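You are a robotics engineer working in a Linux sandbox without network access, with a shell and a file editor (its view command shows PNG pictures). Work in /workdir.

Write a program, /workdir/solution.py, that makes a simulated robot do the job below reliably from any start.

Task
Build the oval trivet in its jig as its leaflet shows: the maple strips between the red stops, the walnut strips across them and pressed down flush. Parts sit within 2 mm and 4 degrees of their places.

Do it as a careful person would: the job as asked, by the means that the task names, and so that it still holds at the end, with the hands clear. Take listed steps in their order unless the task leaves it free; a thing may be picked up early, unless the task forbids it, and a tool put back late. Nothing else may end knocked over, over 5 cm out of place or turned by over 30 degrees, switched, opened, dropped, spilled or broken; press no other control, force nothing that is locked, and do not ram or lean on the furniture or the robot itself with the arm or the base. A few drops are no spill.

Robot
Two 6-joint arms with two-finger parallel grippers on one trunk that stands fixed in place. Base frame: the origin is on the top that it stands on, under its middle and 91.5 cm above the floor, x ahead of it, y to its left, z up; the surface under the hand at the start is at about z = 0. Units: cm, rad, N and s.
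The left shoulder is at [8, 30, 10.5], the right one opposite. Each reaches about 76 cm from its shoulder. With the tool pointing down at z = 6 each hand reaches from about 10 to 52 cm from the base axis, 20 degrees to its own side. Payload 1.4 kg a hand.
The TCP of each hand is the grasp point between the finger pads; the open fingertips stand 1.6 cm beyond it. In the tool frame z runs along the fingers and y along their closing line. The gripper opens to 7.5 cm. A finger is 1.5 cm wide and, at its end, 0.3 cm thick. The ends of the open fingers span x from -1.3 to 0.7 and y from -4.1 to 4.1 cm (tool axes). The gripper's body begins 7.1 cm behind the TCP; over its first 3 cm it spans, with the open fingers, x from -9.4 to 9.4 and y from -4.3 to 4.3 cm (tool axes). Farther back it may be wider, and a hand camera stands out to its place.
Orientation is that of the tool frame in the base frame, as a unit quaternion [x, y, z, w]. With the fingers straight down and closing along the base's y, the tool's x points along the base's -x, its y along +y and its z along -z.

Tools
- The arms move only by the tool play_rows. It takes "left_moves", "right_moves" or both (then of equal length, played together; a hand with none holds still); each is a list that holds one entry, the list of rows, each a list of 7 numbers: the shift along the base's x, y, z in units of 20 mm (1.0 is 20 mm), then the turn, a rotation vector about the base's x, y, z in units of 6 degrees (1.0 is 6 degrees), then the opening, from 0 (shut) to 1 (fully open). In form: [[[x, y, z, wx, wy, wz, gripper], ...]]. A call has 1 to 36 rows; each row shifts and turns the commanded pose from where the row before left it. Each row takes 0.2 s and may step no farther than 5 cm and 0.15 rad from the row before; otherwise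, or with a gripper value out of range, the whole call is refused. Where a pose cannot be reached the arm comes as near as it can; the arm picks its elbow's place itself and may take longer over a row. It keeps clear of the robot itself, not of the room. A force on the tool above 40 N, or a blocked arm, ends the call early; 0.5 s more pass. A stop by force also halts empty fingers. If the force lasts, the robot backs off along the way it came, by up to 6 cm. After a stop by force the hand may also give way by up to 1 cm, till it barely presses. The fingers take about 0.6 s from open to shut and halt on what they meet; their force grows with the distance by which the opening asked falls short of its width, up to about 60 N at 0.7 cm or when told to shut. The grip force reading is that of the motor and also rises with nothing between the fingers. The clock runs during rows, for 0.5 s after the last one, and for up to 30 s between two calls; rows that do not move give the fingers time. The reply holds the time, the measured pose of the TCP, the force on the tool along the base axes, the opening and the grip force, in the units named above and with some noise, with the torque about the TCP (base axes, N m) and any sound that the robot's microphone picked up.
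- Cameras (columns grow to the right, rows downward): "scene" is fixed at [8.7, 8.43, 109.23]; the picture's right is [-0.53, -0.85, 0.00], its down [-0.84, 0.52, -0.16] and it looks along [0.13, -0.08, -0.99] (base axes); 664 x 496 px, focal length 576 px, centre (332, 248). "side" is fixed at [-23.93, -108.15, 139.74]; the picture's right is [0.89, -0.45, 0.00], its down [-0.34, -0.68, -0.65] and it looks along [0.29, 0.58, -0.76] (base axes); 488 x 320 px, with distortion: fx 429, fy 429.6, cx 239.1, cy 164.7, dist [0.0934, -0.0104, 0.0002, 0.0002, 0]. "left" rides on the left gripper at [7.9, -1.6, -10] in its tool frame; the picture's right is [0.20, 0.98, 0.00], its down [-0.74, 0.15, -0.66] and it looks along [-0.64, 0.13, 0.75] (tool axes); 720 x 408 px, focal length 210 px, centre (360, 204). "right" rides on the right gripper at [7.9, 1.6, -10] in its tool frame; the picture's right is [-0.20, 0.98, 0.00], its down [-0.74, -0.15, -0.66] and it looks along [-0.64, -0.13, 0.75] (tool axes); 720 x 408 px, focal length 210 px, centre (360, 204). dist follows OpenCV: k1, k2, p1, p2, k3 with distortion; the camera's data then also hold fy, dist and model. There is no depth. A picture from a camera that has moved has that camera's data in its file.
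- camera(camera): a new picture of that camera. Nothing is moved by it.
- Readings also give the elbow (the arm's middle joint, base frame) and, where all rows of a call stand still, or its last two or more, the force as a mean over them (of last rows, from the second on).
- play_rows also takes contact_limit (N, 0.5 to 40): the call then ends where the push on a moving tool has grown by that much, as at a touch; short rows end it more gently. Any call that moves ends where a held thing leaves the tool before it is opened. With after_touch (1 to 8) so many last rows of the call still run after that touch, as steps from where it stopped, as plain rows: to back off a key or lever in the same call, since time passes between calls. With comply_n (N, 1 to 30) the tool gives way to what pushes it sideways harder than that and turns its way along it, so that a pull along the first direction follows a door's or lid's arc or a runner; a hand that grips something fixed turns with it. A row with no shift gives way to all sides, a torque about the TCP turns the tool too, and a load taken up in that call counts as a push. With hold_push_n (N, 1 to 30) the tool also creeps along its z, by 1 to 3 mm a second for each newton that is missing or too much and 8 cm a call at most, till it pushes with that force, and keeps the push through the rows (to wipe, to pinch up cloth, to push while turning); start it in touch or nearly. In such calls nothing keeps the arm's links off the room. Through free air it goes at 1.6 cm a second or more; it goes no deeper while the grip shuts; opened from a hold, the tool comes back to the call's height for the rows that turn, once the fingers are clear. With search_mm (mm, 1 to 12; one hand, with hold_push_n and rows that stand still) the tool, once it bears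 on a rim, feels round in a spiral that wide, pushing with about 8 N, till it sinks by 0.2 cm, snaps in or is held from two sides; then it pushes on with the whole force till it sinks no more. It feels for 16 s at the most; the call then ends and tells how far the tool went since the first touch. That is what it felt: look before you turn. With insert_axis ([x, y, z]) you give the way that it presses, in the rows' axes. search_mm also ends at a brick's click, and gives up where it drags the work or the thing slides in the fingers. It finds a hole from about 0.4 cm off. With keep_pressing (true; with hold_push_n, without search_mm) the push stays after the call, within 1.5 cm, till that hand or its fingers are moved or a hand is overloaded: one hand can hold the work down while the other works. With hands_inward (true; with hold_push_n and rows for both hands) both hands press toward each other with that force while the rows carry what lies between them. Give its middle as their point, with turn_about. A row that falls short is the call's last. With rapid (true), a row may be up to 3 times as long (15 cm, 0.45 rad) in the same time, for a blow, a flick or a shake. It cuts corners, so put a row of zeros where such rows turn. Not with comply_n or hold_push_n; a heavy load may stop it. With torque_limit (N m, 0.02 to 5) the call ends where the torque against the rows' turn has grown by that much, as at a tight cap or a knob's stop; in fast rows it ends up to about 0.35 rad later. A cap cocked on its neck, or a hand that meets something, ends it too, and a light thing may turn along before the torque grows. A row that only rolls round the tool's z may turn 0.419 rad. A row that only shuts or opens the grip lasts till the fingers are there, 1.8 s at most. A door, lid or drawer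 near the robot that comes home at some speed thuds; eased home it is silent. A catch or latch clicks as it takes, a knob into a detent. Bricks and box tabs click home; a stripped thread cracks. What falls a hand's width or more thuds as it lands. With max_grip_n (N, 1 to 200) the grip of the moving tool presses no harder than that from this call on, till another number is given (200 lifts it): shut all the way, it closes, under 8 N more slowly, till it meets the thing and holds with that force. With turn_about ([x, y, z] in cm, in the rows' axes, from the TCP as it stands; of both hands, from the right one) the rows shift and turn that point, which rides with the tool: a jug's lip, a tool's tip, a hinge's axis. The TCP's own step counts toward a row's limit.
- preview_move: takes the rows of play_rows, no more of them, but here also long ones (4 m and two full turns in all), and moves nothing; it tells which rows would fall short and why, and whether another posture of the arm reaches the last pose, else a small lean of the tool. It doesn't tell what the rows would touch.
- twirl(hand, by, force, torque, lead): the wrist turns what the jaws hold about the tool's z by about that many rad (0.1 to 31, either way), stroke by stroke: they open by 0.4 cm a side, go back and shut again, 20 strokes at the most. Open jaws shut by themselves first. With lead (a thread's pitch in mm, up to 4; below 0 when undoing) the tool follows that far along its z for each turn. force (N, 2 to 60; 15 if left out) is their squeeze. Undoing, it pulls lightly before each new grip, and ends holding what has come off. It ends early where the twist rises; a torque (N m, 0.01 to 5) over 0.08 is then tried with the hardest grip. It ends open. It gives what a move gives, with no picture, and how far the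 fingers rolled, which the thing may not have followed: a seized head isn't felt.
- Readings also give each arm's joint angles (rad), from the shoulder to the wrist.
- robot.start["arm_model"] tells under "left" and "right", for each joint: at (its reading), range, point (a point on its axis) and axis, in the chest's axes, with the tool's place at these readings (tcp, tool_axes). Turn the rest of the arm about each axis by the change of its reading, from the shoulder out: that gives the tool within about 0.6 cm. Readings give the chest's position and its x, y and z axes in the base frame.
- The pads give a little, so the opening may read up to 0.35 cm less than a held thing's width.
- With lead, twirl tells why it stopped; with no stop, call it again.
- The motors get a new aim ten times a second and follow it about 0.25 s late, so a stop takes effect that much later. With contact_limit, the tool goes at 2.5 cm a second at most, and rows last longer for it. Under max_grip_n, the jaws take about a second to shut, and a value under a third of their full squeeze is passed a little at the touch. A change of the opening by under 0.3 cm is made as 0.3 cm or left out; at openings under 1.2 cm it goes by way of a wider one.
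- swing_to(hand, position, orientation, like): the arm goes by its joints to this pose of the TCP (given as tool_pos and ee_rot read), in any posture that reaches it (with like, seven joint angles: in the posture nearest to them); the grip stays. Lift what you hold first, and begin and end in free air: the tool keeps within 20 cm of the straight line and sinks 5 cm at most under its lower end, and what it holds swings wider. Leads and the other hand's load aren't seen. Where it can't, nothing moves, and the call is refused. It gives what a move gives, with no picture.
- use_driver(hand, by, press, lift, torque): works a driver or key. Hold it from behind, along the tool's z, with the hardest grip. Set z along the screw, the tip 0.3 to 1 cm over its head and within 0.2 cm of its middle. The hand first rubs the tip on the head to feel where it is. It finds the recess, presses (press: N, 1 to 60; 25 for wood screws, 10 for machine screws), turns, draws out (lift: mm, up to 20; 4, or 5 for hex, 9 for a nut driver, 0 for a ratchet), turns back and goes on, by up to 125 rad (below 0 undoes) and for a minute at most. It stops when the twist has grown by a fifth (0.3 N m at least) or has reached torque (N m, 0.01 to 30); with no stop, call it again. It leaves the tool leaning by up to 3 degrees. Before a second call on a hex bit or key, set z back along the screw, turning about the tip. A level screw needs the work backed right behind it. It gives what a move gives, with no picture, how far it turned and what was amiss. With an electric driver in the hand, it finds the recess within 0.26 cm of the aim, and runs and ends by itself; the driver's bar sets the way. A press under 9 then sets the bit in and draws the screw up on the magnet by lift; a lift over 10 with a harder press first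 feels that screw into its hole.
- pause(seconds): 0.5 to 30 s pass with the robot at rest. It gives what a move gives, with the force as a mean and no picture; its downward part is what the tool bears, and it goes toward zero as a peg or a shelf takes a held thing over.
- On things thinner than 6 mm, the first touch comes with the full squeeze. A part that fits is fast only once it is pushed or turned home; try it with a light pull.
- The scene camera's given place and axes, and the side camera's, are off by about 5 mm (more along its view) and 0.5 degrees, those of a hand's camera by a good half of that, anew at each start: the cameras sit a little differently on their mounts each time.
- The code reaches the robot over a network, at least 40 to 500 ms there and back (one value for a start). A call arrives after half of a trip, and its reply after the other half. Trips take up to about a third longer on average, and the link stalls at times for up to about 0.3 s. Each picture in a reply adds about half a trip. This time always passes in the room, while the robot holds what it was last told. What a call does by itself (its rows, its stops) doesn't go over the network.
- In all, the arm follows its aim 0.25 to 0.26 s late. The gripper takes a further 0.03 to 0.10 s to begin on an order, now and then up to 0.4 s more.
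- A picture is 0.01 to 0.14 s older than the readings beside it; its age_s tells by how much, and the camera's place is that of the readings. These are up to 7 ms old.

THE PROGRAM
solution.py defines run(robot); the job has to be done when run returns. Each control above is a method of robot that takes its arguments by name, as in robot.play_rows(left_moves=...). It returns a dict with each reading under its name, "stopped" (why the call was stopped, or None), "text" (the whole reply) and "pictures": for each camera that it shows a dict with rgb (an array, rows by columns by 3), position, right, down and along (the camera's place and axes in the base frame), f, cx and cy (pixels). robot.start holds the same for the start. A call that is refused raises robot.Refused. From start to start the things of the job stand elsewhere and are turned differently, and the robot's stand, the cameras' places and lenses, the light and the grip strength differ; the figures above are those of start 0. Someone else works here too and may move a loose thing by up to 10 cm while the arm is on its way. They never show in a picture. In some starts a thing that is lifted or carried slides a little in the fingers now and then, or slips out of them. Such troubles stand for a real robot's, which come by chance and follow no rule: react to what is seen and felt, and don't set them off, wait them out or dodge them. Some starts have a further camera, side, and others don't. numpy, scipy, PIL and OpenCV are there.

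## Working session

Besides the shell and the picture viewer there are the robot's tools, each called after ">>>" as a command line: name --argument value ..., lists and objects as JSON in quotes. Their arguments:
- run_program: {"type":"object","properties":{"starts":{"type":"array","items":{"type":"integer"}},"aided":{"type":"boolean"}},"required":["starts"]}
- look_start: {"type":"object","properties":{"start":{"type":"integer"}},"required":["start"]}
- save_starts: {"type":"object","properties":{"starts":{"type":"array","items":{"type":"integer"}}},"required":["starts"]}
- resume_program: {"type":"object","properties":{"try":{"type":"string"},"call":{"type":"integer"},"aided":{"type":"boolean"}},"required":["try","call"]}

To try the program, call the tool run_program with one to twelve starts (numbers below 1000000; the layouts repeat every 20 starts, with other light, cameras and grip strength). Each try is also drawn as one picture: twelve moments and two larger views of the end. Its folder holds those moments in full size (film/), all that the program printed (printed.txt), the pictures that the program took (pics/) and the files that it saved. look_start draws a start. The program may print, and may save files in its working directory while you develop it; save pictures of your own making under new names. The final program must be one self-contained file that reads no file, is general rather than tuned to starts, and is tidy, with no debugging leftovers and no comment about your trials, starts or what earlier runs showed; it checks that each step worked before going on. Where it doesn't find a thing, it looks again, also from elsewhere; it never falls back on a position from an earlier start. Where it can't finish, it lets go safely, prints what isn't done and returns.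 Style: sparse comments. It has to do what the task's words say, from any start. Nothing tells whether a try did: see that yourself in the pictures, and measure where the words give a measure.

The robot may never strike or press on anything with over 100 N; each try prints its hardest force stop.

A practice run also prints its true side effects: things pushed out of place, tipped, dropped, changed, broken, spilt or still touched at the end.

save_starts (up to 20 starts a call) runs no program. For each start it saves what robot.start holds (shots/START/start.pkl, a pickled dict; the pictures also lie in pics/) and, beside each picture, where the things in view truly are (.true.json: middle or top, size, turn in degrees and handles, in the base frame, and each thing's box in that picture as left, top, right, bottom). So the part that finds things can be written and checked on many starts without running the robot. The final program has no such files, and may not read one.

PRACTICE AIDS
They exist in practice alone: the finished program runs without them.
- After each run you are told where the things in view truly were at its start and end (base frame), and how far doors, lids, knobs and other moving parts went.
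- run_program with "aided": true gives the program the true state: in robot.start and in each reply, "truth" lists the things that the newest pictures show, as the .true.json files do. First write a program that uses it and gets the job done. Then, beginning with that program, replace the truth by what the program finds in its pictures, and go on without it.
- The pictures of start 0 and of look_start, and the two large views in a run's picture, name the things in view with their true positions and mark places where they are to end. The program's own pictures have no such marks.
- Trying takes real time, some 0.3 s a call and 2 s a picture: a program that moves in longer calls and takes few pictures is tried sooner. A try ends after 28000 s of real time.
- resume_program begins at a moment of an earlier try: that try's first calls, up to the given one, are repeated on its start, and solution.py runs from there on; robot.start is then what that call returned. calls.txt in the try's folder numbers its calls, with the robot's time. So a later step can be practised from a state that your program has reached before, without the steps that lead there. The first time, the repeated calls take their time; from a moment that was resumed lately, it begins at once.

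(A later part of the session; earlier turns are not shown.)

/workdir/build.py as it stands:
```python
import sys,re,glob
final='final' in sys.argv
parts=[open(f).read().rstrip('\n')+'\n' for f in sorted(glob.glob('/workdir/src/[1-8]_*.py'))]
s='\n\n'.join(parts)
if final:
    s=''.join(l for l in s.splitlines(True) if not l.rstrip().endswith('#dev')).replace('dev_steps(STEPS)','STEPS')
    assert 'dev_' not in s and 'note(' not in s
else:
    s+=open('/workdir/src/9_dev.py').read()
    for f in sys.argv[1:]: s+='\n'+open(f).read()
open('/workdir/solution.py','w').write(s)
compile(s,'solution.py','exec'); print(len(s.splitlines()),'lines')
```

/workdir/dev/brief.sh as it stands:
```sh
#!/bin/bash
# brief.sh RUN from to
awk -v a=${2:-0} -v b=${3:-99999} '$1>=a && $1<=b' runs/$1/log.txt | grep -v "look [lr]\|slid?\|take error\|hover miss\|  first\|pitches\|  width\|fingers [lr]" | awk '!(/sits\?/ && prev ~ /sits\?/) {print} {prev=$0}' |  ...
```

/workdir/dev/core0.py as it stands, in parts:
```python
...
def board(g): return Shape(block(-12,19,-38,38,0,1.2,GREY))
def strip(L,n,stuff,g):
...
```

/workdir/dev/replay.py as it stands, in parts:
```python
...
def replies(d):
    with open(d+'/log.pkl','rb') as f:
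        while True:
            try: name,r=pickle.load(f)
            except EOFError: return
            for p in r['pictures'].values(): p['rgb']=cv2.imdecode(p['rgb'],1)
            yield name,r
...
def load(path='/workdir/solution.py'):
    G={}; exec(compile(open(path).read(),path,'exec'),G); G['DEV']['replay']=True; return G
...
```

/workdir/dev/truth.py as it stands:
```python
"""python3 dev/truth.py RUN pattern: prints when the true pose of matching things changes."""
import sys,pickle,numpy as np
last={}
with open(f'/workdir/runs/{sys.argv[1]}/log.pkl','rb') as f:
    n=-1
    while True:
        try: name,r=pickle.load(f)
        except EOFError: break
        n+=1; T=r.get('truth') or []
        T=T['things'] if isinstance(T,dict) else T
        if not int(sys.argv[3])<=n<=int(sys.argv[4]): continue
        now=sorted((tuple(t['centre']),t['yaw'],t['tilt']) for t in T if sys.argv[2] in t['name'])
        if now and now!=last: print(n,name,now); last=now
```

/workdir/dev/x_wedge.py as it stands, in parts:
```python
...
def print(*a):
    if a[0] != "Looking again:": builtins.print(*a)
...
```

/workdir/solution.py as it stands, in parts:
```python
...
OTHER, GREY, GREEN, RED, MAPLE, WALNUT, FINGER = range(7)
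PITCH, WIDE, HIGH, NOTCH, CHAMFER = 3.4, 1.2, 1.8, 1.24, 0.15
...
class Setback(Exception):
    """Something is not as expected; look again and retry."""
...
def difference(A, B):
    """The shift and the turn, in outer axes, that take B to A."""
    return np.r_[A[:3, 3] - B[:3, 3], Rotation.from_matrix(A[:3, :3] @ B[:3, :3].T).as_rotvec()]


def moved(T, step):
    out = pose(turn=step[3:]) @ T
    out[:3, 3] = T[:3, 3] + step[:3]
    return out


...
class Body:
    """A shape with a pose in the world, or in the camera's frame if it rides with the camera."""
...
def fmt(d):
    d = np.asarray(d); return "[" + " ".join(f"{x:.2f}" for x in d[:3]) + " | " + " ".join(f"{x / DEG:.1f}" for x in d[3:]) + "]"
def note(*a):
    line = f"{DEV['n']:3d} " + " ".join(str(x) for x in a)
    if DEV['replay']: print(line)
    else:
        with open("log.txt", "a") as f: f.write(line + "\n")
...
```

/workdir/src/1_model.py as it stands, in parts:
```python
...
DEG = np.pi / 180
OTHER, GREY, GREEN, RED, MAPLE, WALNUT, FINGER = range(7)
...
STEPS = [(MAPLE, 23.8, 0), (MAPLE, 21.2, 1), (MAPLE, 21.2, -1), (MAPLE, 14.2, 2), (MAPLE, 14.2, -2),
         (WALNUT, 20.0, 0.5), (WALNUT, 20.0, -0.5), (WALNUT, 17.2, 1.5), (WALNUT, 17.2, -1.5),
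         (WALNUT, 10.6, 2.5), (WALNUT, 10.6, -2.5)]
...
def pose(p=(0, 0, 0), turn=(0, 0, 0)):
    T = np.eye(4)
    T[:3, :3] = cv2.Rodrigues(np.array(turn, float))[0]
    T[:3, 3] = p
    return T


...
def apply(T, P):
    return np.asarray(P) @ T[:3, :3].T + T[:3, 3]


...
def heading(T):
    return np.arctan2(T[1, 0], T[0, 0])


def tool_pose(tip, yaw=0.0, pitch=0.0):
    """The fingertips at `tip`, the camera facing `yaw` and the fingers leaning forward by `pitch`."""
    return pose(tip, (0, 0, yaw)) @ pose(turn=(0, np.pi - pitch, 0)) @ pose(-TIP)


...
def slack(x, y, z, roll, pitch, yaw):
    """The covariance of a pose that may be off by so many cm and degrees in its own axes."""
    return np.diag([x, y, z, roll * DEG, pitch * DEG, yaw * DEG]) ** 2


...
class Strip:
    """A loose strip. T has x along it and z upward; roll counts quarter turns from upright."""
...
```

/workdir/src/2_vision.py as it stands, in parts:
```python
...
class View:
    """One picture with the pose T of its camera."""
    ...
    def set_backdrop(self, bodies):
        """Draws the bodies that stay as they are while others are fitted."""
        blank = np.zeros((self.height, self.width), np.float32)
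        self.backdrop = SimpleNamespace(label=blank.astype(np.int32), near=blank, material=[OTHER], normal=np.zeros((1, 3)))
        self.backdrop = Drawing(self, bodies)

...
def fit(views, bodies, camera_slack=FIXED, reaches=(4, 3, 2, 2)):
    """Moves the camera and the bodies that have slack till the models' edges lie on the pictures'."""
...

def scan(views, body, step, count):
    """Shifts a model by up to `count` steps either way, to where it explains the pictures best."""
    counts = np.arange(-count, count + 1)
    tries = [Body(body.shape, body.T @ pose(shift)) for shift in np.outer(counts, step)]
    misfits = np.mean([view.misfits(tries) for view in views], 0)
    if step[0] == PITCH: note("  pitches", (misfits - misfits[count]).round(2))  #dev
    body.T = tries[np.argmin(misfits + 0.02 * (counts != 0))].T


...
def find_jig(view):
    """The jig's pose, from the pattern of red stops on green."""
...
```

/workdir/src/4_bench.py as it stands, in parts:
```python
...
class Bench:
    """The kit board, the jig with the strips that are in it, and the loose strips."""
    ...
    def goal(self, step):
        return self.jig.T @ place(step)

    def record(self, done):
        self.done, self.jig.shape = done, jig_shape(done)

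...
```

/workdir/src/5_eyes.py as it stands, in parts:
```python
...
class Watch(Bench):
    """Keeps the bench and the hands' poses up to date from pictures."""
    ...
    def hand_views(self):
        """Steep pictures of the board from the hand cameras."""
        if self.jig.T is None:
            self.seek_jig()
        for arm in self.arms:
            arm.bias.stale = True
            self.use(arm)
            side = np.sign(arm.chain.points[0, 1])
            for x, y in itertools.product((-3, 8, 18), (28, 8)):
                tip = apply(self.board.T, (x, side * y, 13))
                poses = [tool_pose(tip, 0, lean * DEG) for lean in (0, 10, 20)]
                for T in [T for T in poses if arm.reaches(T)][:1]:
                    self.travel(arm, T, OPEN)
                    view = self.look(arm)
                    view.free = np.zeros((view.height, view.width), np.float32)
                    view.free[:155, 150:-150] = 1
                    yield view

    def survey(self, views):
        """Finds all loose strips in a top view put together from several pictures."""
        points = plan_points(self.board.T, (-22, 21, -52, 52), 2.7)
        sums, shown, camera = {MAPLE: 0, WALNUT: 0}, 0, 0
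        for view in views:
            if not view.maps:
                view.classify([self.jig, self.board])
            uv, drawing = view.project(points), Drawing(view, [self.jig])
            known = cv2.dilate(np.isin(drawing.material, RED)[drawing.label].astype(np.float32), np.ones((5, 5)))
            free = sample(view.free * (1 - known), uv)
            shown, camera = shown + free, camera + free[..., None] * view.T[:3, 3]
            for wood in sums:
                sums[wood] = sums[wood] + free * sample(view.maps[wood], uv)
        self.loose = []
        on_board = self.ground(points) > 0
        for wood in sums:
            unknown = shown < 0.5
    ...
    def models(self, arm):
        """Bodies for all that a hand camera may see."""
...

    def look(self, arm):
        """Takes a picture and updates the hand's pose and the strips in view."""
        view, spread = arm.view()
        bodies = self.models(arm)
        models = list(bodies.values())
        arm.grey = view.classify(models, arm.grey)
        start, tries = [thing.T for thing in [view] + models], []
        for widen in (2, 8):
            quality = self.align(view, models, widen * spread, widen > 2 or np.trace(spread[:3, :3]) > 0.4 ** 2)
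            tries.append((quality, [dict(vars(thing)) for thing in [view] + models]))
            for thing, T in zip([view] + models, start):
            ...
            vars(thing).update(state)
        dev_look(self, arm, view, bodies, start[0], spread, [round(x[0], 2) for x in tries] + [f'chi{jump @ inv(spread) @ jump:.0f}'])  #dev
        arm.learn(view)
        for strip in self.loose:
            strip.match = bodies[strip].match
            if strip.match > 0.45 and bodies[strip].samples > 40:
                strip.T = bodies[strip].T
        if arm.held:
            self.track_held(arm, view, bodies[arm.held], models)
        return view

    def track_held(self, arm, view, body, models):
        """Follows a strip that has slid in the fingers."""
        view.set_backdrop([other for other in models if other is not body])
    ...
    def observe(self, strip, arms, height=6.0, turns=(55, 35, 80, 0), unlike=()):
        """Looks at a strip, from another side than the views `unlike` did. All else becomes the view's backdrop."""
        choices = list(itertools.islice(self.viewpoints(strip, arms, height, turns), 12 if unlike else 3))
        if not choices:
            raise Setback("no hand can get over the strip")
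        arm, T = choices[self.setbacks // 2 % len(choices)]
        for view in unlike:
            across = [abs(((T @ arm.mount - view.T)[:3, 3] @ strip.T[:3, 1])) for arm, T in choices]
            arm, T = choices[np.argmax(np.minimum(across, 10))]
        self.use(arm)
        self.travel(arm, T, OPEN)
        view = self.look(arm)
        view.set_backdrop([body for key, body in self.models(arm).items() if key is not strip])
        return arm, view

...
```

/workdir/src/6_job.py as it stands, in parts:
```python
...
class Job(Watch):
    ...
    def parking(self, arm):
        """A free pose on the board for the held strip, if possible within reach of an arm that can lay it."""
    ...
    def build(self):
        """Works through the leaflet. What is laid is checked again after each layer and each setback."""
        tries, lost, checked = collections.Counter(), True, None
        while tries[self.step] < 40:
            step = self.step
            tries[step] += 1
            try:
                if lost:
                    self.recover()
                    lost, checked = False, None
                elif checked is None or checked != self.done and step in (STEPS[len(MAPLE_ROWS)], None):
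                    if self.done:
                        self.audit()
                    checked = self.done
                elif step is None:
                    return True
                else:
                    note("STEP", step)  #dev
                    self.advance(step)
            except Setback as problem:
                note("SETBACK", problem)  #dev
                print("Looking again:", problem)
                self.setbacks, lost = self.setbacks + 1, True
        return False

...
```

```bash
cd /workdir && dev/brief.sh 025_start142 25 100 230 | head -40; awk '$1>=38 && $1<=47' runs/025_start142/log.txt | cut -c1-200; python3 dev/truth.py 025_start142 "medium notched maple" 24 97;  python3 dev/truth.py 025_start142 "long notched maple" 24 97
```

```text
 25 INJECTED DROP squeeze 0 of 0 []
 25 SETBACK injected
 34 survey kit [31.74 -9.96] 0 23.8:[ 3.3 19.1  2.1]@3 21.2:[ 3.3 34.7  2.1]@0 14.2:[ 8.3 30.5  2.1]@0 14.2:[-3.7 26.   2.1]@0 20.0:[  5.  -21.5   2.1]@0
 34    truth lm:[ 3.5 18.6  2.1]@2/0 mm:[ 4.6 19.9  2.1]@2/0
 34 STEP (4, 23.8, 0)
 37   rolls 1 0:0.52/288/z2.1=0.00 0:0.52/288/z2.1=-0.00 2:0.43/249/z2.1=-0.20 1:0.24/274/z1.8=-0.37 1:0.24/274/z1.8=-0.37 2:0.24/226/z2.1=-0.44 3:0.19/280/z1.8=-0.45
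 42   rolls 2 0:0.59/583/z2.1=0.00 0:0.59/583/z2.1=-0.00 0:0.59/582/z2.1=-0.00 0:0.59/582/z2.1=-0.00 0:0.59/582/z2.1=-0.01 0:0.59/582/z2.1=-0.01 2:0.48/506/z2.1=-0.23
 42   sits? [ 18.61   8.45 -15.34  -1.38  -1.39] 0.68 TRUE [ 3.5 18.6 -1.4] yaw 2.0 tilt 0
 42 take left [-0.33 0.00 -0.42 | 0.0 -20.0 0.0] [1. 1.]
 47 SETBACK the fingers can't get down beside the strip
 59 survey kit [31.76 -9.89] 0 23.8:[ 3.6 19.1  2.1]@3 21.2:[ 3.5 34.6  2.1]@0 14.2:[ 8.3 30.4  2.1]@0 14.2:[-3.7 25.9  2.1]@0 20.0:[  4.9 -21.6   2.1]@0
 59    truth lm:[ 3.5 18.6  2.1]@2/0 mm:[ 4.7 19.9  2.1]@2/0
 59 STEP (4, 23.8, 0)
 62   rolls 1 0:0.47/314/z2.1=0.00 0:0.47/314/z2.1=-0.00 2:0.40/283/z2.1=-0.14 2:0.40/283/z2.1=-0.14 1:0.20/296/z1.8=-0.31 1:0.20/296/z1.8=-0.31 3:0.24/327/z1.8=-0.34
 65   rolls 2 0:0.58/589/z2.1=0.00 0:0.58/589/z2.1=-0.00 0:0.58/589/z2.1=-0.00 0:0.58/589/z2.1=-0.00 0:0.58/589/z2.1=-0.00 0:0.58/588/z2.1=-0.00 0.5:0.41/597/z2.1=-0.20
 65   sits? [ 18.67   8.43 -15.36  -1.43  -1.42] 0.68 TRUE [ 3.5 18.6 -1.4] yaw 2.0 tilt 0
 65 take left [-0.33 0.00 -0.42 | 0.0 -20.0 0.0] [1. 1.]
 70 SETBACK the fingers can't get down beside the strip
 97 survey kit [31.75 -9.83] 0 21.2:[ 3.3 34.3  2.1]@0 23.8:[ 3.4 18.7  2.1]@2 21.2:[ 4.6 21.2  2.1]@2 14.2:[ 8.5 30.3  2.1]@0 14.2:[-3.7 26.1  2.1]@0 20.0:[  5.  -21.7   2.1]@0
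 97    truth lm:[ 3.5 18.6  2.1]@2/0 mm:[ 4.8 21.4  1.8]@2/90
 97 STEP (4, 23.8, 0)
100   rolls 1 0:0.90/297/z2.1=0.00 2:0.65/277/z2.1=-0.37 1:0.35/279/z1.8=-0.74 3:0.41/290/z1.8=-0.78
100   sits? [ 18.73   8.36 -15.43  -1.4   -1.4 ] 0.91 TRUE [ 3.5 18.6 -1.4] yaw 2.0 tilt 0
100 take left [-0.33 0.00 -0.42 | 0.0 -20.0 0.0] [0.35 1.  ]
 40 fingers right [np.float64(0.88), np.float64(0.44), np.float64(0.88), np.float64(0.88), np.float64(0.88), np.float64(0.88), np.float64(0.42)] [0.58 0.31 -0.62 | 0.0 -0.0 -0.0] True
 40     look r [-1.86 -0.53 0.12 | 0.5 2.0 -2.7] sd 2.25 23:0.79/88 21:0.81/80 14:0.91/100 20:0.87/210 17:0.91/174 17:0.84/157 10:0.82/105 10:0.82/114 board:0.66/451 jig:0.77/409 fingers:0.90/111
 42     look r [-0.03 -0.12 -0.32 | -0.7 0.5 0.1] sd 0.91 0.76 chi1 23:0.68/288 21:0.90/113 14:0.87/71 14:0.89/174 board:0.64/216 jig:0.76/223 fingers:0.84/111
 42   rolls 2 0:0.59/583/z2.1=0.00 0:0.59/583/z2.1=-0.00 0:0.59/582/z2.1=-0.00 0:0.59/582/z2.1=-0.00 0:0.59/582/z2.1=-0.01 0:0.59/582/z2.1=-0.01 2:0.48/506/z2.1=-0.23
 42   pitches [0.36 0.36 0.   0.5  0.62]
 42   sits? [ 18.61   8.45 -15.34  -1.38  -1.39] 0.68 TRUE [ 3.5 18.6 -1.4] yaw 2.0 tilt 0
 42 take left [-0.33 0.00 -0.42 | 0.0 -20.0 0.0] [1. 1.]
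 45     look l [0.02 0.06 -0.02 | -0.0 0.1 0.1] sd 0.31 0.74 chi0 23:0.66/266 21:0.79/291 14:0.80/166 14:0.91/267 board:0.51/89 jig:0.65/367 fingers:0.82/112
 45   take error 2.2 [0.09 0.01 0.03 | 0.2 0.7 0.2] 0.66
 47     look l [0.02 -0.08 0.21 | -0.0 -0.2 -0.2] sd 0.22 0.73 chi3 23:0.64/273 21:0.78/279 14:0.81/166 14:0.87/300 board:0.66/84 jig:0.63/398 fingers:0.83/112
 47   take error 0 [0.03 0.12 1.12 | 0.3 1.1 0.0] 0.64
 47 SETBACK the fingers can't get down beside the strip
24 play_rows [((36.0, 24.8, 2.1), 0.0, 0), ((37.1, 9.9, 2.1), 2.0, 0)]
46 play_rows [((36.0, 24.8, 2.1), 0.0, 0), ((37.1, 9.9, 2.1), 2.0, 1)]
48 play_rows [((36.0, 24.8, 2.1), 0.0, 0), ((37.2, 9.9, 2.1), 2.0, 0)]
69 play_rows [((36.0, 24.8, 2.1), 0.0, 0), ((37.2, 9.9, 2.1), 2.0, 1)]
71 play_rows [((36.0, 24.8, 2.1), 0.0, 0), ((37.3, 11.4, 1.8), 2.0, 90)]
24 play_rows [((36.0, 8.6, 2.1), 2.0, 0)]
```

```bash
cd /workdir && python3 - <<'EOF'
import json,glob,numpy as np,collections
def things(s):
    out={}
    for f in sorted(glob.glob(f'shots/{s}/pics/*.true.json')):
        T=json.load(open(f)); T=T['things'] if isinstance(T,dict) else T
        for t in T:
            if 'centre' in t: out[(t['name'],tuple(t['centre']))]=t
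    return list(out.values())
def rel(s):
    T=things(s); b=[t for t in T if 'kit board' in t['name']][0]; c=np.array(b['centre'])*(1,1,0)
    return b,[(t['name'],tuple((np.array(t['centre'])-c).round(1)),round(t['yaw'])) for t in T]
cnt=collections.Counter()
R={s:rel(s) for s in range(20)}
for s in R: cnt.update(set(R[s][1]))
for s in R: print(s,R[s][0]['centre'][:2],R[s][0]['yaw'],[(n.replace('notched ','').replace(' strip',''),[float(x) for x in p],y) for n,p,y in R[s][1] if cnt[(n,p,y)]<3 and ('strip' in n or 'jig' in n or 'leaflet' in n)])
print([k for k in cnt if 'jig' in k[0]])
EOF
```

```text
0 [31.0, -5.0] -90.0 [('medium maple', [0.7, 36.7, 2.1], 168)]
1 [31.0, -5.0] -90.0 [('long walnut', [0.1, -40.0, 0.6], 178)]
2 [36.0, -10.0] -90.0 [('trivet leaflet', [27.3, -20.9, 13.3], -92)]
3 [31.0, -5.0] -90.0 [('medium walnut', [1.0, -29.0, 2.1], -179), ('trivet leaflet', [27.2, -20.3, 13.3], -91)]
4 [31.0, -10.0] -90.0 []
5 [36.0, 5.0] -90.0 [('medium maple', [-3.0, 36.2, 2.1], 7), ('long walnut', [-0.3, -21.0, 2.1], 176)]
6 [36.0, 0.0] -90.0 [('long walnut', [-1.2, -37.2, 2.1], -171)]
7 [31.0, -5.0] -90.0 [('medium maple', [1.3, 36.1, 2.1], 12), ('trivet leaflet', [27.4, -20.4, 13.3], -90)]
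8 [31.0, -5.0] -90.0 [('long walnut', [-1.4, -37.0, 2.1], -167)]
9 [31.0, -5.0] -90.0 [('medium maple', [2.1, 21.7, 2.1], -9), ('trivet leaflet', [27.1, -21.8, 13.3], -89)]
10 [31.0, -10.0] -90.0 [('trivet leaflet', [26.8, -21.7, 13.3], -90)]
11 [31.0, -5.0] -90.0 [('long walnut', [0.5, -39.4, 1.9], -29), ('trivet leaflet', [27.4, -22.0, 13.3], -91)]
12 [36.0, 0.0] -90.0 [('long walnut', [-1.6, -39.9, 0.6], 178), ('trivet leaflet', [27.0, -20.9, 13.3], -90)]
13 [36.0, 0.0] -90.0 [('short maple', [-8.6, 25.5, 2.1], 0), ('trivet leaflet', [27.4, -20.2, 13.3], -92)]
14 [36.0, -5.0] -90.0 []
15 [31.0, -5.0] -90.0 []
16 [36.0, -5.0] -90.0 []
17 [31.0, -5.0] -90.0 []
18 [31.0, -5.0] -90.0 []
19 [31.0, -5.0] -90.0 []
[('trivet jig', (np.float64(-3.5), np.float64(0.0), np.float64(2.2)), -90)]
```

```bash
cd /workdir && cat > dev/t_board.py <<'EOF'
import sys,os,glob,time,numpy as np,cv2
sys.path.insert(0,'/workdir')
from dev.replay import load,replies
G=load(); globals().update({k:G[k] for k in 'View Body Bench find_jig fit slack pose difference fmt scan DEG inv search Drawing'.split()})
rng=np.random.default_rng(0)
for d in sorted(glob.glob('runs/026_*')+glob.glob('runs/021_*')):
    for name,r in replies(d):
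        if name=='camera' and 'scene' in r['pictures']: break
    out=[]
    for off in (np.eye(4), pose((*rng.uniform(-3,3,2),0),(0,0,rng.uniform(-12,12)*DEG)), pose((*rng.uniform(-1,1,2),0),(0,0,rng.uniform(-2,2)*DEG))):
        view=View(r['pictures']['scene']); b=Bench(); b.jig.T=find_jig(view); b.board.T=b.jig.T@off
        fit([view],[b.jig,b.board],slack(0.7,0.7,1,0.5,0.5,0.5))
        out.append(f"jig {b.jig.match:.2f} board {b.board.match:.2f}/{b.board.samples}")
    print(d,*out,sep=' | ')
cv2.imwrite('view/r.png',r['pictures']['scene']['rgb'][...,::-1])
EOF
python3 dev/t_board.py
```

```text
runs/021_start100 | jig 0.58 board 0.31/352 | jig 0.41 board 0.09/296 | jig 0.51 board 0.06/388
runs/021_start101 | jig 0.36 board 0.49/284 | jig 0.29 board 0.21/282 | jig 0.31 board 0.20/277
runs/021_start103 | jig 0.35 board 0.50/294 | jig 0.22 board 0.11/264 | jig 0.24 board 0.10/294
runs/021_start105 | jig 0.42 board 0.37/310 | jig 0.30 board 0.10/306 | jig 0.41 board 0.16/310
runs/021_start108 | jig 0.65 board 0.42/280 | jig 0.29 board 0.10/269 | jig 0.56 board 0.17/265
runs/021_start109 | jig 0.34 board 0.38/317 | jig 0.29 board 0.10/283 | jig 0.37 board 0.42/316
runs/021_start111 | jig 0.43 board 0.51/287 | jig 0.20 board 0.11/274 | jig 0.41 board 0.20/285
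runs/021_start112 | jig 0.21 board 0.44/500 | jig 0.23 board 0.18/493 | jig 0.29 board 0.05/477
runs/021_start113 | jig 0.51 board 0.41/287 | jig 0.21 board 0.09/289 | jig 0.35 board 0.22/288
runs/021_start114 | jig 0.62 board 0.49/284 | jig 0.36 board 0.11/304 | jig 0.48 board 0.13/291
runs/026_start200 | jig 0.88 board 0.54/261 | jig 0.38 board 0.11/258 | jig 0.81 board 0.25/261
runs/026_start201 | jig 0.83 board 0.43/272 | jig 0.37 board 0.04/273 | jig 0.73 board 0.17/272
runs/026_start202 | jig 0.72 board 0.76/286 | jig 0.69 board 0.11/281 | jig 0.71 board 0.28/285
runs/026_start203 | jig 0.86 board 0.48/283 | jig 0.36 board 0.14/249 | jig 0.83 board 0.22/283
runs/026_start204 | jig 0.73 board 0.73/290 | jig 0.63 board 0.07/290 | jig 0.72 board 0.02/289
runs/026_start205 | jig 0.71 board 0.60/310 | jig 0.32 board 0.09/292 | jig 0.57 board 0.16/311
runs/026_start206 | jig 0.82 board 0.41/276 | jig 0.52 board 0.09/275 | jig 0.80 board 0.27/273
runs/026_start207 | jig 0.75 board 0.42/330 | jig 0.49 board 0.13/277 | jig 0.73 board 0.14/330
runs/026_start208 | jig 0.79 board 0.31/326 | jig 0.42 board 0.09/324 | jig 0.57 board 0.12/324
runs/026_start209 | jig 0.84 board 0.60/295 | jig 0.57 board 0.12/271 | jig 0.84 board 0.18/311
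runs/026_start210 | jig 0.71 board 0.62/238 | jig 0.32 board 0.10/236 | jig 0.67 board 0.24/238
runs/026_start211 | jig 0.60 board 0.32/331 | jig 0.33 board 0.10/279 | jig 0.54 board 0.08/334
```

View /workdir/view/r.png

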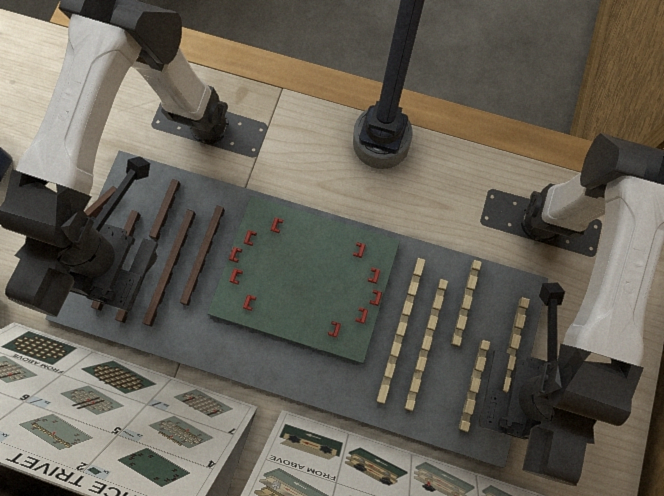

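```bash
cd /workdir && python3 - <<'EOF'
from dev.sub import sub
sub('src/5_eyes.py','''    def look(self, arm):
        """Takes a picture and updates the hand's pose and the strips in view."""
''','''    def look(self, arm, at=None):
        """Takes a picture and updates the hand's pose and the strips in view.

        If it looks at one strip, all else becomes the returned view's backdrop."""
''')
sub('src/5_eyes.py','''            self.track_held(arm, view, bodies[arm.held], models)
        return view
''','''            self.track_held(arm, view, bodies[arm.held], models)
        if at:
            view.set_backdrop([body for key, body in self.models(arm).items() if key is not at])
        return view
''')
sub('src/5_eyes.py','''        view = self.look(arm)
        view.set_backdrop([body for key, body in self.models(arm).items() if key is not strip])
        return arm, view
''','''        return arm, self.look(arm, at=strip)
''')
sub('src/5_eyes.py','''from another side than the views `unlike` did. All else becomes the view's backdrop."""''','''from another side than the views `unlike` did."""''')
sub('src/2_vision.py','''def scan(views, body, step, count):
    """Shifts a model by up to `count` steps either way, to where it explains the pictures best."""
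''','''def scan(views, body, step, count, margin=0.02):
    """Shifts a model by up to `count` steps either way, to where it explains the pictures best. Returns if it moved."""
''')
sub('src/2_vision.py','''    body.T = tries[np.argmin(misfits + 0.02 * (counts != 0))].T
''','''    best = np.argmin(misfits + margin * (counts != 0))
    body.T = tries[best].T
    return best != count
''')
sub('src/6_job.py','''                self.look(arm)
                if strip.match < least_match * (1 if height else 0.6):
                    raise Setback("the strip has moved")
''','''                view = self.look(arm, at=strip)
                notch_off = scan([view], Body(strip.shape, strip.T), (PITCH, 0, 0), 2, margin=0.2)
                if notch_off or strip.match < least_match * (1 if height else 0.6):
                    raise Setback("the strip has moved")
''')
sub('src/6_job.py','''            except Setback as problem:
                note("SETBACK", problem)  #dev
''','''            except (Setback, ValueError, cv2.error) as problem:
                note("SETBACK", problem, "" if isinstance(problem, Setback) else "Error " + traceback.format_exc())  #dev
''')
sub('src/5_eyes.py','np.isin(drawing.material, RED)[drawing.label]','(drawing.material[drawing.label] == RED)')
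EOF
cat > dev/x_board.py <<'EOF'
# the board is not where the program assumes it
_locate = Watch.locate_jig
def locate_jig(self, view):
    if self.jig.T is None:
        T = find_jig(view)
        if T is not None:
            rng = np.random.default_rng(int(abs(T[0, 3]) * 1e4) + int(view.rgb.sum()) % 1000)
            off = pose((*(rng.choice((-1, 1), 2) * rng.uniform(0.7, 3, 2)), 0), (0, 0, rng.uniform(-8, 8) * DEG))
            self.jig.T, self.board.T = T, T @ off
            note("INJECTED board", fmt(difference(off, np.eye(4))))
    return _locate(self, view)
Watch.locate_jig = locate_jig
EOF
python3 build.py dev/x_board.py; python3 build.py final >/dev/null; awk '{ if (length($0)>125) print length($0)": "NR": "$0 }' solution.py | cut -c1-170; python3 -m pyflakes solution.py 2>&1 | head; python3 build.py dev/x_board.py
```

```text
1647 lines
129: 832:             points = apply(T, np.stack([along + x, side * (strip.size[1] / 2 + y), strip.grip_level + np.maximum(x - 1, 0)], -1))
126: 1177: SHAKES = np.array([(1, 0, 1), (0, 1, -1), (-1, 0, 1), (0, -1, -1), (1, 0, -1), (0, 1, 1), (-1, 0, -1), (0, -1, 1), (0, 0, 0)])
130: 1401:                 nudge = np.clip(nudge - (miss[0], miss[1:3].mean(), (miss[2] - miss[1]) / arm.held.length), -2 * SHAKE, 2 * SHAKE)
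python3.13: No module named pyflakes
1647 lines
```

>>> run_program --starts '[212,213,215]' --aided true

```text
start 212: the program ran to its end; ended at 2527 s after 1054 calls; force stops 0; side effects: none; picture: runs/027_start212/film.png
truly, at the start (base frame, cm): short notched maple strip middle [28.8, 26.0, 2.1], turned 0.0 degrees; medium notched maple strip middle [36.0, 34.8, 2.1], turned 0.0 degrees; long notched maple strip middle [36.0, 17.2, 2.1], turned 0.0 degrees; medium notched maple strip middle [37.0, 21.6, 2.1], turned 0.0 degrees; short notched maple strip middle [41.0, 30.4, 2.1], turned 0.0 degrees; short notched walnut strip middle [28.5, -26.0, 2.1], turned 0.0 degrees; medium notched walnut strip middle [34.0, -17.2, 2.1], turned 0.0 degrees; long notched walnut strip middle [34.4, -39.9, 0.6], turned 178.0 degrees; long notched walnut strip middle [37.5, -21.6, 2.1], turned 0.0 degrees; medium notched walnut strip middle [39.0, -30.4, 2.1], turned 0.0 degrees; short notched walnut strip middle [43.0, -26.0, 2.1], turned 0.0 degrees; featherboard leaflet middle [63.1, 24.0, 13.3], turned -90.0 degrees; trivet leaflet middle [63.0, -20.9, 13.3], turned -90.0 degrees; ear defenders middle [58.0, -51.6, 4.1], turned -90.0 degrees; grey kit board middle [36.0, 0.0, 0.6], turned -90.0 degrees; trivet jig middle [32.5, 0.0, 2.2], turned -90.0 degrees
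truly, at the end (base frame, cm): short notched maple strip middle [39.3, 0.0, 3.5], turned -90.0 degrees; medium notched maple strip middle [29.1, 0.0, 3.5], turned -90.0 degrees; long notched maple strip middle [32.5, 0.0, 3.5], turned -90.0 degrees; medium notched maple strip middle [35.9, 0.0, 3.5], turned -90.0 degrees; short notched maple strip middle [25.7, 0.0, 3.5], turned -90.0 degrees; short notched walnut strip middle [32.5, 8.5, 3.5], turned 0.0 degrees; medium notched walnut strip middle [32.5, 5.1, 3.5], turned 0.0 degrees; long notched walnut strip middle [32.5, -1.7, 3.5], turned 0.0 degrees; long notched walnut strip middle [32.5, 1.7, 3.5], turned 0.0 degrees; medium notched walnut strip middle [32.5, -5.1, 3.5], turned 0.0 degrees; short notched walnut strip middle [32.5, -8.5, 3.5], turned 0.0 degrees; trivet jig middle [32.5, 0.0, 2.2], turned -90.0 degrees; grey kit board middle [36.0, 0.0, 0.6], turned -90.0 degrees; steel bench weight middle [32.0, -64.1, 10.1], turned -90.0 degrees; featherboard leaflet middle [63.1, 24.0, 13.3], turned -90.0 degrees; dowel box lid middle [32.0, -64.1, 6.8], turned -96.0 degrees
truly, parts that move: fixings box latch turns from 0 (shut) to 100 (open) degrees: 0 at the start, 0 to 0 on the way, 0 at the end
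Looking again: the bench is not as it was seen
Looking again: the bench is not as it was seen
Looking again: the bench is not as it was seen
Looking again: the bench is not as it was seen
Looking again: the bench is not as it was seen
Looking again: the bench is not as it was seen
Looking again: the strip is not where it was seen
Looking again: the bench is not as it was seen
Looking again: the bench is not as it was seen
Looking again: the bench is not as it was seen
Looking again: the bench is not as it was seen
Looking again: the bench is not as it was seen
Looking again: the bench is not as it was seen
Looking again: the bench is not as it was seen
Looking again: the bench is not as it was seen
Looking again: the bench is not as it was seen
Looking again: the bench is not as it was seen
Looking again: the bench is not as it was seen
Looking again: the bench is not as it was seen
Looking again: the bench is not as it was seen
Looking again: the strip had to be dragged clear
Looking again: the bench is not as it was seen
Looking again: the bench is not as it was seen
Looking again: the strip had to be dragged clear
Looking again: the strip had to be dragged clear
Looking again: the bench is not as it was seen
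Looking again: the bench is not as it was seen
Looking again: the strip had to be dragged clear
Looking again: the bench is not as it was seen
Looking again: the strip had to be dragged clear
Looking again: the bench is not as it was seen
Looking again: the bench is not as it was seen
Looking again: the bench is not as it was seen

start 213: the program ran to its end; ended at 926 s after 342 calls; force stops 0; side effects: none; picture: runs/027_start213/film.png
truly, at the start (base frame, cm): short notched maple strip middle [27.4, 25.5, 2.1], turned 0.0 degrees; medium notched maple strip middle [36.0, 34.8, 2.1], turned 0.0 degrees; long notched maple strip middle [36.0, 17.2, 2.1], turned 0.0 degrees; medium notched maple strip middle [37.0, 21.6, 2.1], turned 0.0 degrees; short notched maple strip middle [41.0, 30.4, 2.1], turned 0.0 degrees; short notched walnut strip middle [28.5, -26.0, 2.1], turned 0.0 degrees; medium notched walnut strip middle [34.0, -17.2, 2.1], turned 0.0 degrees; long notched walnut strip middle [36.0, -34.8, 2.1], turned 0.0 degrees; long notched walnut strip middle [37.5, -21.6, 2.1], turned 0.0 degrees; medium notched walnut strip middle [39.0, -30.4, 2.1], turned 0.0 degrees; short notched walnut strip middle [43.0, -26.0, 2.1], turned 0.0 degrees; featherboard leaflet middle [63.1, 24.0, 13.3], turned -90.0 degrees; trivet leaflet middle [63.4, -20.2, 13.3], turned -92.0 degrees; ear defenders middle [58.0, -51.6, 4.1], turned -90.0 degrees; grey kit board middle [36.0, 0.0, 0.6], turned -90.0 degrees; trivet jig middle [32.5, 0.0, 2.2], turned -90.0 degrees
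truly, at the end (base frame, cm): short notched maple strip middle [27.4, 25.5, 2.1], turned 0.0 degrees; medium notched maple strip middle [36.0, 34.8, 2.1], turned 0.0 degrees; long notched maple strip middle [34.0, -30.3, 3.9], turned -180.0 degrees; medium notched maple strip middle [37.0, 21.7, 2.1], turned 0.0 degrees; short notched maple strip middle [41.0, 30.4, 2.1], turned 0.0 degrees; short notched walnut strip middle [28.5, -26.0, 2.1], turned 0.0 degrees; medium notched walnut strip middle [34.0, -17.2, 2.1], turned 0.0 degrees; long notched walnut strip middle [36.0, -34.8, 2.1], turned 0.0 degrees; long notched walnut strip middle [37.5, -21.6, 2.1], turned 0.0 degrees; medium notched walnut strip middle [39.0, -30.4, 2.1], turned 0.0 degrees; short notched walnut strip middle [43.0, -26.0, 2.1], turned 0.0 degrees; trivet jig middle [32.5, 0.0, 2.2], turned -90.0 degrees; grey kit board middle [36.0, 0.0, 0.6], turned -90.0 degrees; featherboard leaflet middle [63.1, 24.0, 13.3], turned -90.0 degrees; ear defenders middle [58.0, -51.6, 4.1], turned -90.0 degrees; steel bench weight middle [32.0, -64.1, 10.1], turned -90.0 degrees
Looking again: the left hand camera doesn't find the jig
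Looking again: the bench is not as it was seen
Looking again: the bench is not as it was seen
Looking again: the bench is not as it was seen
Looking again: the bench is not as it was seen
Looking again: the bench is not as it was seen
Looking again: stopped in row 16 (left hand): the held thing left the tool; the commanded pose is now the measured one
Looking again: there is no room to put the strip down
Looking again: there is no room to put the strip down
Looking again: there is no room to put the strip down
Looking again: there is no room to put the strip down
Looking again: there is no room to put the strip down
Looking again: there is no room to put the strip down
Looking again: there is no room to put the strip down
Looking again: there is no room to put the strip down
Looking again: there is no room to put the strip down
Looking again: there is no room to put the strip down
Looking again: there is no room to put the strip down
Looking again: there is no room to put the strip down
Looking again: there is no room to put the strip down
Looking again: there is no room to put the strip down
Looking again: there is no room to put the strip down
Looking again: there is no room to put the strip down
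Looking again: there is no room to put the strip down
Not done: 23.8 cm maple in row +0, 21.2 cm maple in row +1, 21.2 cm maple in row -1, 14.2 cm maple in row +2, 14.2 cm maple in row -2, 20.0 cm walnut in row +0.5, 20.0 cm walnut in row -0.5, 17.2 cm walnut in row +1.5, 17.2 cm walnut in row -1.5, 10.6 cm walnut in row +2.5, 10.6 cm walnut in row -2.5

start 215: the program ran to its end; ended at 539 s after 270 calls; force stops 0; side effects: none; picture: runs/027_start215/film.png
truly, at the start (base frame, cm): short notched maple strip middle [23.8, 21.0, 2.1], turned 0.0 degrees; medium notched maple strip middle [31.0, 29.8, 2.1], turned 0.0 degrees; long notched maple strip middle [31.0, 12.2, 2.1], turned 0.0 degrees; medium notched maple strip middle [32.0, 16.6, 2.1], turned 0.0 degrees; short notched maple strip middle [36.0, 25.4, 2.1], turned 0.0 degrees; short notched walnut strip middle [23.5, -31.0, 2.1], turned 0.0 degrees; medium notched walnut strip middle [29.0, -22.2, 2.1], turned 0.0 degrees; long notched walnut strip middle [31.0, -39.8, 2.1], turned 0.0 degrees; long notched walnut strip middle [32.5, -26.6, 2.1], turned 0.0 degrees; medium notched walnut strip middle [34.0, -35.4, 2.1], turned 0.0 degrees; short notched walnut strip middle [38.0, -31.0, 2.1], turned 0.0 degrees; trivet leaflet middle [58.1, -25.0, 13.3], turned -90.0 degrees; featherboard leaflet middle [58.1, 19.0, 13.3], turned -90.0 degrees; grey kit board middle [31.0, -5.0, 0.6], turned -90.0 degrees; trivet jig middle [27.5, -5.0, 2.2], turned -90.0 degrees; ear defenders middle [53.0, -56.6, 4.1], turned -90.0 degrees
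truly, at the end (base frame, cm): short notched maple strip middle [34.3, -5.0, 3.5], turned -90.0 degrees; medium notched maple strip middle [24.1, -5.0, 3.5], turned -90.0 degrees; long notched maple strip middle [27.5, -5.0, 3.5], turned -90.0 degrees; medium notched maple strip middle [30.9, -5.0, 3.5], turned -90.0 degrees; short notched maple strip middle [20.7, -5.0, 3.5], turned -90.0 degrees; short notched walnut strip middle [27.5, 3.5, 3.5], turned 0.0 degrees; medium notched walnut strip middle [27.5, 0.1, 3.5], turned 0.0 degrees; long notched walnut strip middle [27.5, -6.7, 3.5], turned 0.0 degrees; long notched walnut strip middle [27.5, -3.3, 3.5], turned 0.0 degrees; medium notched walnut strip middle [27.5, -10.1, 3.5], turned 0.0 degrees; short notched walnut strip middle [27.5, -13.4, 3.5], turned 0.0 degrees; trivet leaflet middle [58.1, -25.0, 13.3], turned -90.0 degrees; featherboard leaflet middle [58.1, 19.0, 13.3], turned -90.0 degrees; trivet jig middle [27.5, -5.0, 2.2], turned -90.0 degrees; grey kit board middle [31.0, -5.0, 0.6], turned -90.0 degrees; ear defenders middle [53.0, -56.6, 4.1], turned -90.0 degrees
```

```bash
cd /workdir && grep INJ runs/027_*/log.txt; dev/brief.sh 027_start213 0 400 170 | grep -v "rolls\|sits\|STEP\|lost" | awk '{k=$2$3$4$5; if(k==p) next; p=k; print}' | tail -32
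```

```text
runs/027_start212/log.txt:  9 INJECTED board [-2.49 -2.20 0.00 | 0.0 0.0 -6.8]
runs/027_start213/log.txt:  9 INJECTED board [-2.63 1.19 0.00 | 0.0 0.0 -7.6]
runs/027_start215/log.txt:  9 INJECTED board [1.64 2.44 0.00 | 0.0 0.0 -3.7]
  9 survey kit [32.5   0.25] 0 21.2:[ 3.8 34.6  2.1]@-0 21.2:[ 4.8 21.4  2.1]@-0 23.8:[ 3.8 17.1  2.1]@-0 14.2:[-4.7 25.4  2.1]@-0 14.2:[ 8.8 30.1  2.1]@-0 20.0:[  5.  -2
 16 SETBACK the left hand camera doesn't find the jig 
 25 survey kit [32.7   0.21] 0 21.2:[ 3.5 34.7  2.1]@-0 21.2:[ 4.5 21.4  2.1]@-0 23.8:[ 3.5 17.2  2.1]@-0 14.2:[-5.  25.4  2.1]@-0 14.2:[ 8.5 30.2  2.1]@-0 20.0:[  4.9 -2
 30 take left [-0.33 0.00 -0.42 | 0.0 -20.0 0.0] [1. 1.]
 37 SETBACK the bench is not as it was seen 
 41 put down at [34.  17.   2.1] -8
 61 survey kit [32.69  0.19] 0 21.2:[ 3.4 34.7  2.1]@-0 21.2:[ 4.5 21.5  2.1]@-0 23.8:[ 1.2 16.9  2.1]@-8 14.2:[ 8.5 30.2  2.1]@-0 14.2:[-5.  25.4  2.1]@-0 20.0:[  4.9 -2
 64 take left [-0.33 0.00 -0.42 | 0.0 -20.0 0.0] [1. 1.]
 71 SETBACK the bench is not as it was seen 
 75 put down at [34.  17.   2.1] -8
113 survey kit [32.65  0.38] 0 23.8:[ 1.2 16.7  2.1]@-8 21.2:[ 3.4 34.5  2.1]@-0 21.2:[ 4.5 21.5  2.1]@-0 14.2:[ 8.5 30.2  2.1]@-2 14.2:[-5.2 25.3  2.1]@1 20.0:[  4.7 -21
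118 take left [-0.33 0.00 -0.42 | 0.0 -20.0 0.0] [0.85 1.  ]
125 SETBACK the bench is not as it was seen 
129 put down at [34.  17.   2.1] -8
146 survey kit [32.51  0.3 ] -1 21.2:[ 3.4 34.6  2.1]@-0 21.2:[ 4.5 21.4  2.1]@-0 23.8:[ 1.2 16.5  2.1]@-8 14.2:[ 8.5 30.2  2.1]@-0 14.2:[-5.  25.3  2.1]@-0 20.0:[  3.9 -
149 take left [-0.28 0.00 -0.34 | 0.0 -10.0 0.0] [1. 1.]
156 SETBACK the bench is not as it was seen 
160 put down at [34.  17.   2.1] -8
180 survey kit [32.56  0.3 ] -1 21.2:[ 3.4 34.6  2.1]@-0 21.2:[ 4.5 21.4  2.1]@-0 23.8:[ 1.2 16.5  2.1]@-8 14.2:[ 8.5 30.2  2.1]@-0 14.2:[-5.  25.3  2.1]@-0 20.0:[  5.1 -
183 take left [-0.33 0.00 -0.42 | 0.0 -20.0 0.0] [1. 1.]
190 SETBACK the bench is not as it was seen 
194 put down at [34.  17.   2.1] -8
230 survey kit [32.58  0.37] -1 23.8:[ 1.2 16.7  2.1]@-8 21.2:[ 3.4 34.3  2.1]@-0 21.2:[ 4.3 21.6  2.1]@-0 14.2:[ 8.5 30.2  2.1]@-2 14.2:[-5.2 25.3  2.1]@1 20.0:[  4.8 -2
233 take left [3.07 0.00 -0.42 | 0.0 -20.0 0.0] [1. 1.]
239 STOPPED left stopped in row 16 (left hand): the held thing left the tool
239 SETBACK stopped in row 16 (left hand): the held thing left the tool
249 survey kit [32.49  0.31] -1 23.8:[ 3.  14.   3.3]@-32 21.2:[ 3.4 34.6  2.1]@-0 21.2:[ 4.6 21.4  2.1]@-0 14.2:[ 8.5 30.2  2.1]@-0 14.2:[-5.  25.3  2.1]@-0 20.0:[  3.9 
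255 take left [-7.08 0.00 -0.19 | 0.0 -10.0 0.0] [1. 1.]
264   offered [np.float64(0.69), np.float64(0.69), np.float64(0.69)] 0.69 [-0.00 0.01 0.00 | 0.1 -0.1 0.1]
264 take right [0.71 -0.00 -0.22 | 31.3 -0.0 177.3] [1. 1.]
272 SETBACK there is no room to put the strip down 
342 cpu 246
```

```bash
cd /workdir && cat dev/t_park.py; sed -n 1,60p dev/evalset.py | head -5
```

```text
import sys,glob,json,pickle,time,numpy as np
sys.path.insert(0,'/workdir/dev'); from replay import load
G=load(); globals().update({k:v for k,v in G.items() if not k.startswith('__')})
class R:
    def __init__(s,st): s.start=st
KIT={(MAPLE,23.8):[(3.5,17.2)],(MAPLE,21.2):[(4.5,21.6),(3.5,34.8)],(MAPLE,14.2):[(-3.7,26),(8.5,30.4)],(WALNUT,20.0):[(5,-21.6),(3.5,-34.8)],(WALNUT,17.2):[(1.5,-17.2),(6.5,-30.4)],(WALNUT,10.6):[(-4,-26),(10.5,-26)]}
st=pickle.load(open('/workdir/shots/0/start.pkl','rb'))
for jig in ((27.5,-5),(32.5,-10),(27.5,-10),(32.5,5),(32.5,0)):
    job=Job(R(st)); job.jig.T=job.board.T=pose((jig[0],jig[1],0))
    for (w,L),ps in KIT.items():
        for p in ps: job.loose.append(Strip(w,L,job.jig.T@pose((*p,2.1))))
    print(jig)
    for k,step in enumerate(STEPS):
        s=min([s for s in job.loose if (s.wood,s.length)==step[:2]],key=lambda s:np.linalg.norm(s.T[:2,3]-job.goal(step)[:2,3]))
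        job.loose.remove(s); out=[]
        if k in (0,1,3,5,7,9):
          for arm in job.arms:
            arm.held=s; arm.hold=inv(tool_pose((-3.4,0,0),0,20*DEG)); t=time.time()
            try: T=job.parking(arm); out.append(f"{arm.side[0]} {apply(inv(job.jig.T),T[:3,3])[:2].round()}@{heading(T)/DEG:.0f} {time.time()-t:.1f}s")
            except Setback: out.append(arm.side[0]+' NONE')
            arm.held=None
          print('  ',step,*out)
        job.record(job.done+[step])
import sys; sys.path.insert(0,'/workdir/dev')
from replay import *
G=load(); G['DEV']['draw']=False
globals().update({k:v for k,v in G.items() if k!='load'})
def entries(name): return pickle.load(open(f'/workdir/sets/{name}.pkl','rb'))
```

```bash
cd /workdir && python3 build.py >/dev/null && cat > dev/t_park2.py <<'EOF'
import sys,glob,json,pickle,time,numpy as np
sys.path.insert(0,'/workdir/dev'); from replay import load
G=load(); globals().update({k:v for k,v in G.items() if not k.startswith('__')})
class R:
    def __init__(s,st): s.start=st
KIT={(MAPLE,23.8):[(3.5,17.2)],(MAPLE,21.2):[(4.5,21.6),(3.5,34.8)],(MAPLE,14.2):[(-3.7,26),(8.5,30.4)],(WALNUT,20.0):[(5,-21.6),(3.5,-34.8)],(WALNUT,17.2):[(1.5,-17.2),(6.5,-30.4)],(WALNUT,10.6):[(-4,-26),(10.5,-26)]}
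st=pickle.load(open('/workdir/shots/0/start.pkl','rb'))
for jig in ((27.5,-5),(32.5,-10),(27.5,-10),(32.5,5),(32.5,0)):
    job=Job(R(st)); job.jig.T=job.board.T=pose((jig[0],jig[1],0))
    for (w,L),ps in KIT.items():
        for p in ps: job.loose.append(Strip(w,L,job.jig.T@pose((*p,2.1))))
    print(jig)
    for k,step in enumerate(STEPS):
        s=min([s for s in job.loose if (s.wood,s.length)==step[:2]],key=lambda s:np.linalg.norm(s.T[:2,3]-job.goal(step)[:2,3]))
        job.loose.remove(s); out=[]
        if k in (0,1,5):
          for arm in job.arms:
           for lean,along in ((30,0),(10,0),(20,3.4),(0,-6.8)):
            arm.held=s; arm.hold=inv(tool_pose((along,0,0),0,lean*DEG)); t=time.time()
            try: T=job.parking(arm); p=apply(inv(job.jig.T),T[:3,3]); out.append(f"{arm.side[0]}{p[0]:.0f},{p[1]:.0f}@{heading(T)/DEG:.0f}")
            except Setback: out.append(arm.side[0]+'NONE')
            arm.held=None
          print('  ',step,*out)
        job.record(job.done+[step])
EOF
time python3 dev/t_park2.py
```

```text
(27.5, -5)
   (4, 23.8, 0) l2,16@0 l2,16@0 l2,16@0 l2,16@0 r2,16@0 r14,2@90 r14,5@90 r14,2@90
   (4, 21.2, 1) l0,16@0 l0,16@0 l0,16@0 l0,16@0 r0,16@0 r14,2@90 r0,16@0 r14,2@90
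   (5, 20.0, 0.5) l14,-5@-90 l14,7@-90 l14,4@-90 l14,7@-90 r0,-21@0 r0,-21@0 r0,-21@0 r0,-21@0
(32.5, -10)
   (4, 23.8, 0) l2,16@0 l2,16@0 l2,16@0 l2,16@0 r2,16@0 r2,16@0 r2,16@0 r14,-8@90
   (4, 21.2, 1) l0,16@0 l0,16@0 l0,16@0 l0,16@0 r0,16@0 r0,16@0 r0,16@0 r0,16@0
   (5, 20.0, 0.5) l14,7@-90 l0,16@0 l0,16@0 l0,16@0 r0,-21@0 r0,-21@0 r0,-21@0 r0,-21@0
(27.5, -10)
   (4, 23.8, 0) l2,16@0 l2,16@0 l2,16@0 l2,16@0 r2,16@0 r2,16@0 r2,16@0 r2,16@0
   (4, 21.2, 1) l0,16@0 l0,16@0 l0,16@0 l0,16@0 r0,16@0 r0,16@0 r0,16@0 r0,16@0
   (5, 20.0, 0.5) l14,1@-90 l0,16@0 l14,10@-90 l0,16@0 r4,-21@0 r4,-21@0 r4,-21@0 r4,-21@0
(32.5, 5)
   (4, 23.8, 0) l2,16@0 l2,16@0 l2,16@0 l2,16@0 r14,-4@90 rNONE rNONE rNONE
   (4, 21.2, 1) l0,16@0 l0,16@0 l0,16@0 l0,16@0 r14,-4@90 rNONE rNONE rNONE
   (5, 20.0, 0.5) l14,-8@-90 l0,16@0 l0,16@0 l0,16@0 r0,-21@0 r0,-21@0 r0,-21@0 r0,-21@0
(32.5, 0)
   (4, 23.8, 0) l2,16@0 l2,16@0 l2,16@0 l2,16@0 r14,2@90 rNONE r14,-8@90 rNONE
   (4, 21.2, 1) l0,16@0 l0,16@0 l0,16@0 l0,16@0 r14,2@90 r14,-9@90 r14,-9@90 rNONE
   (5, 20.0, 0.5) l14,-2@-90 l0,16@0 l0,16@0 l0,16@0 r0,-21@0 r0,-21@0 r0,-21@0 r0,-21@0
real	4m36.072s
user	4m24.727s
sys	0m10.680s
```

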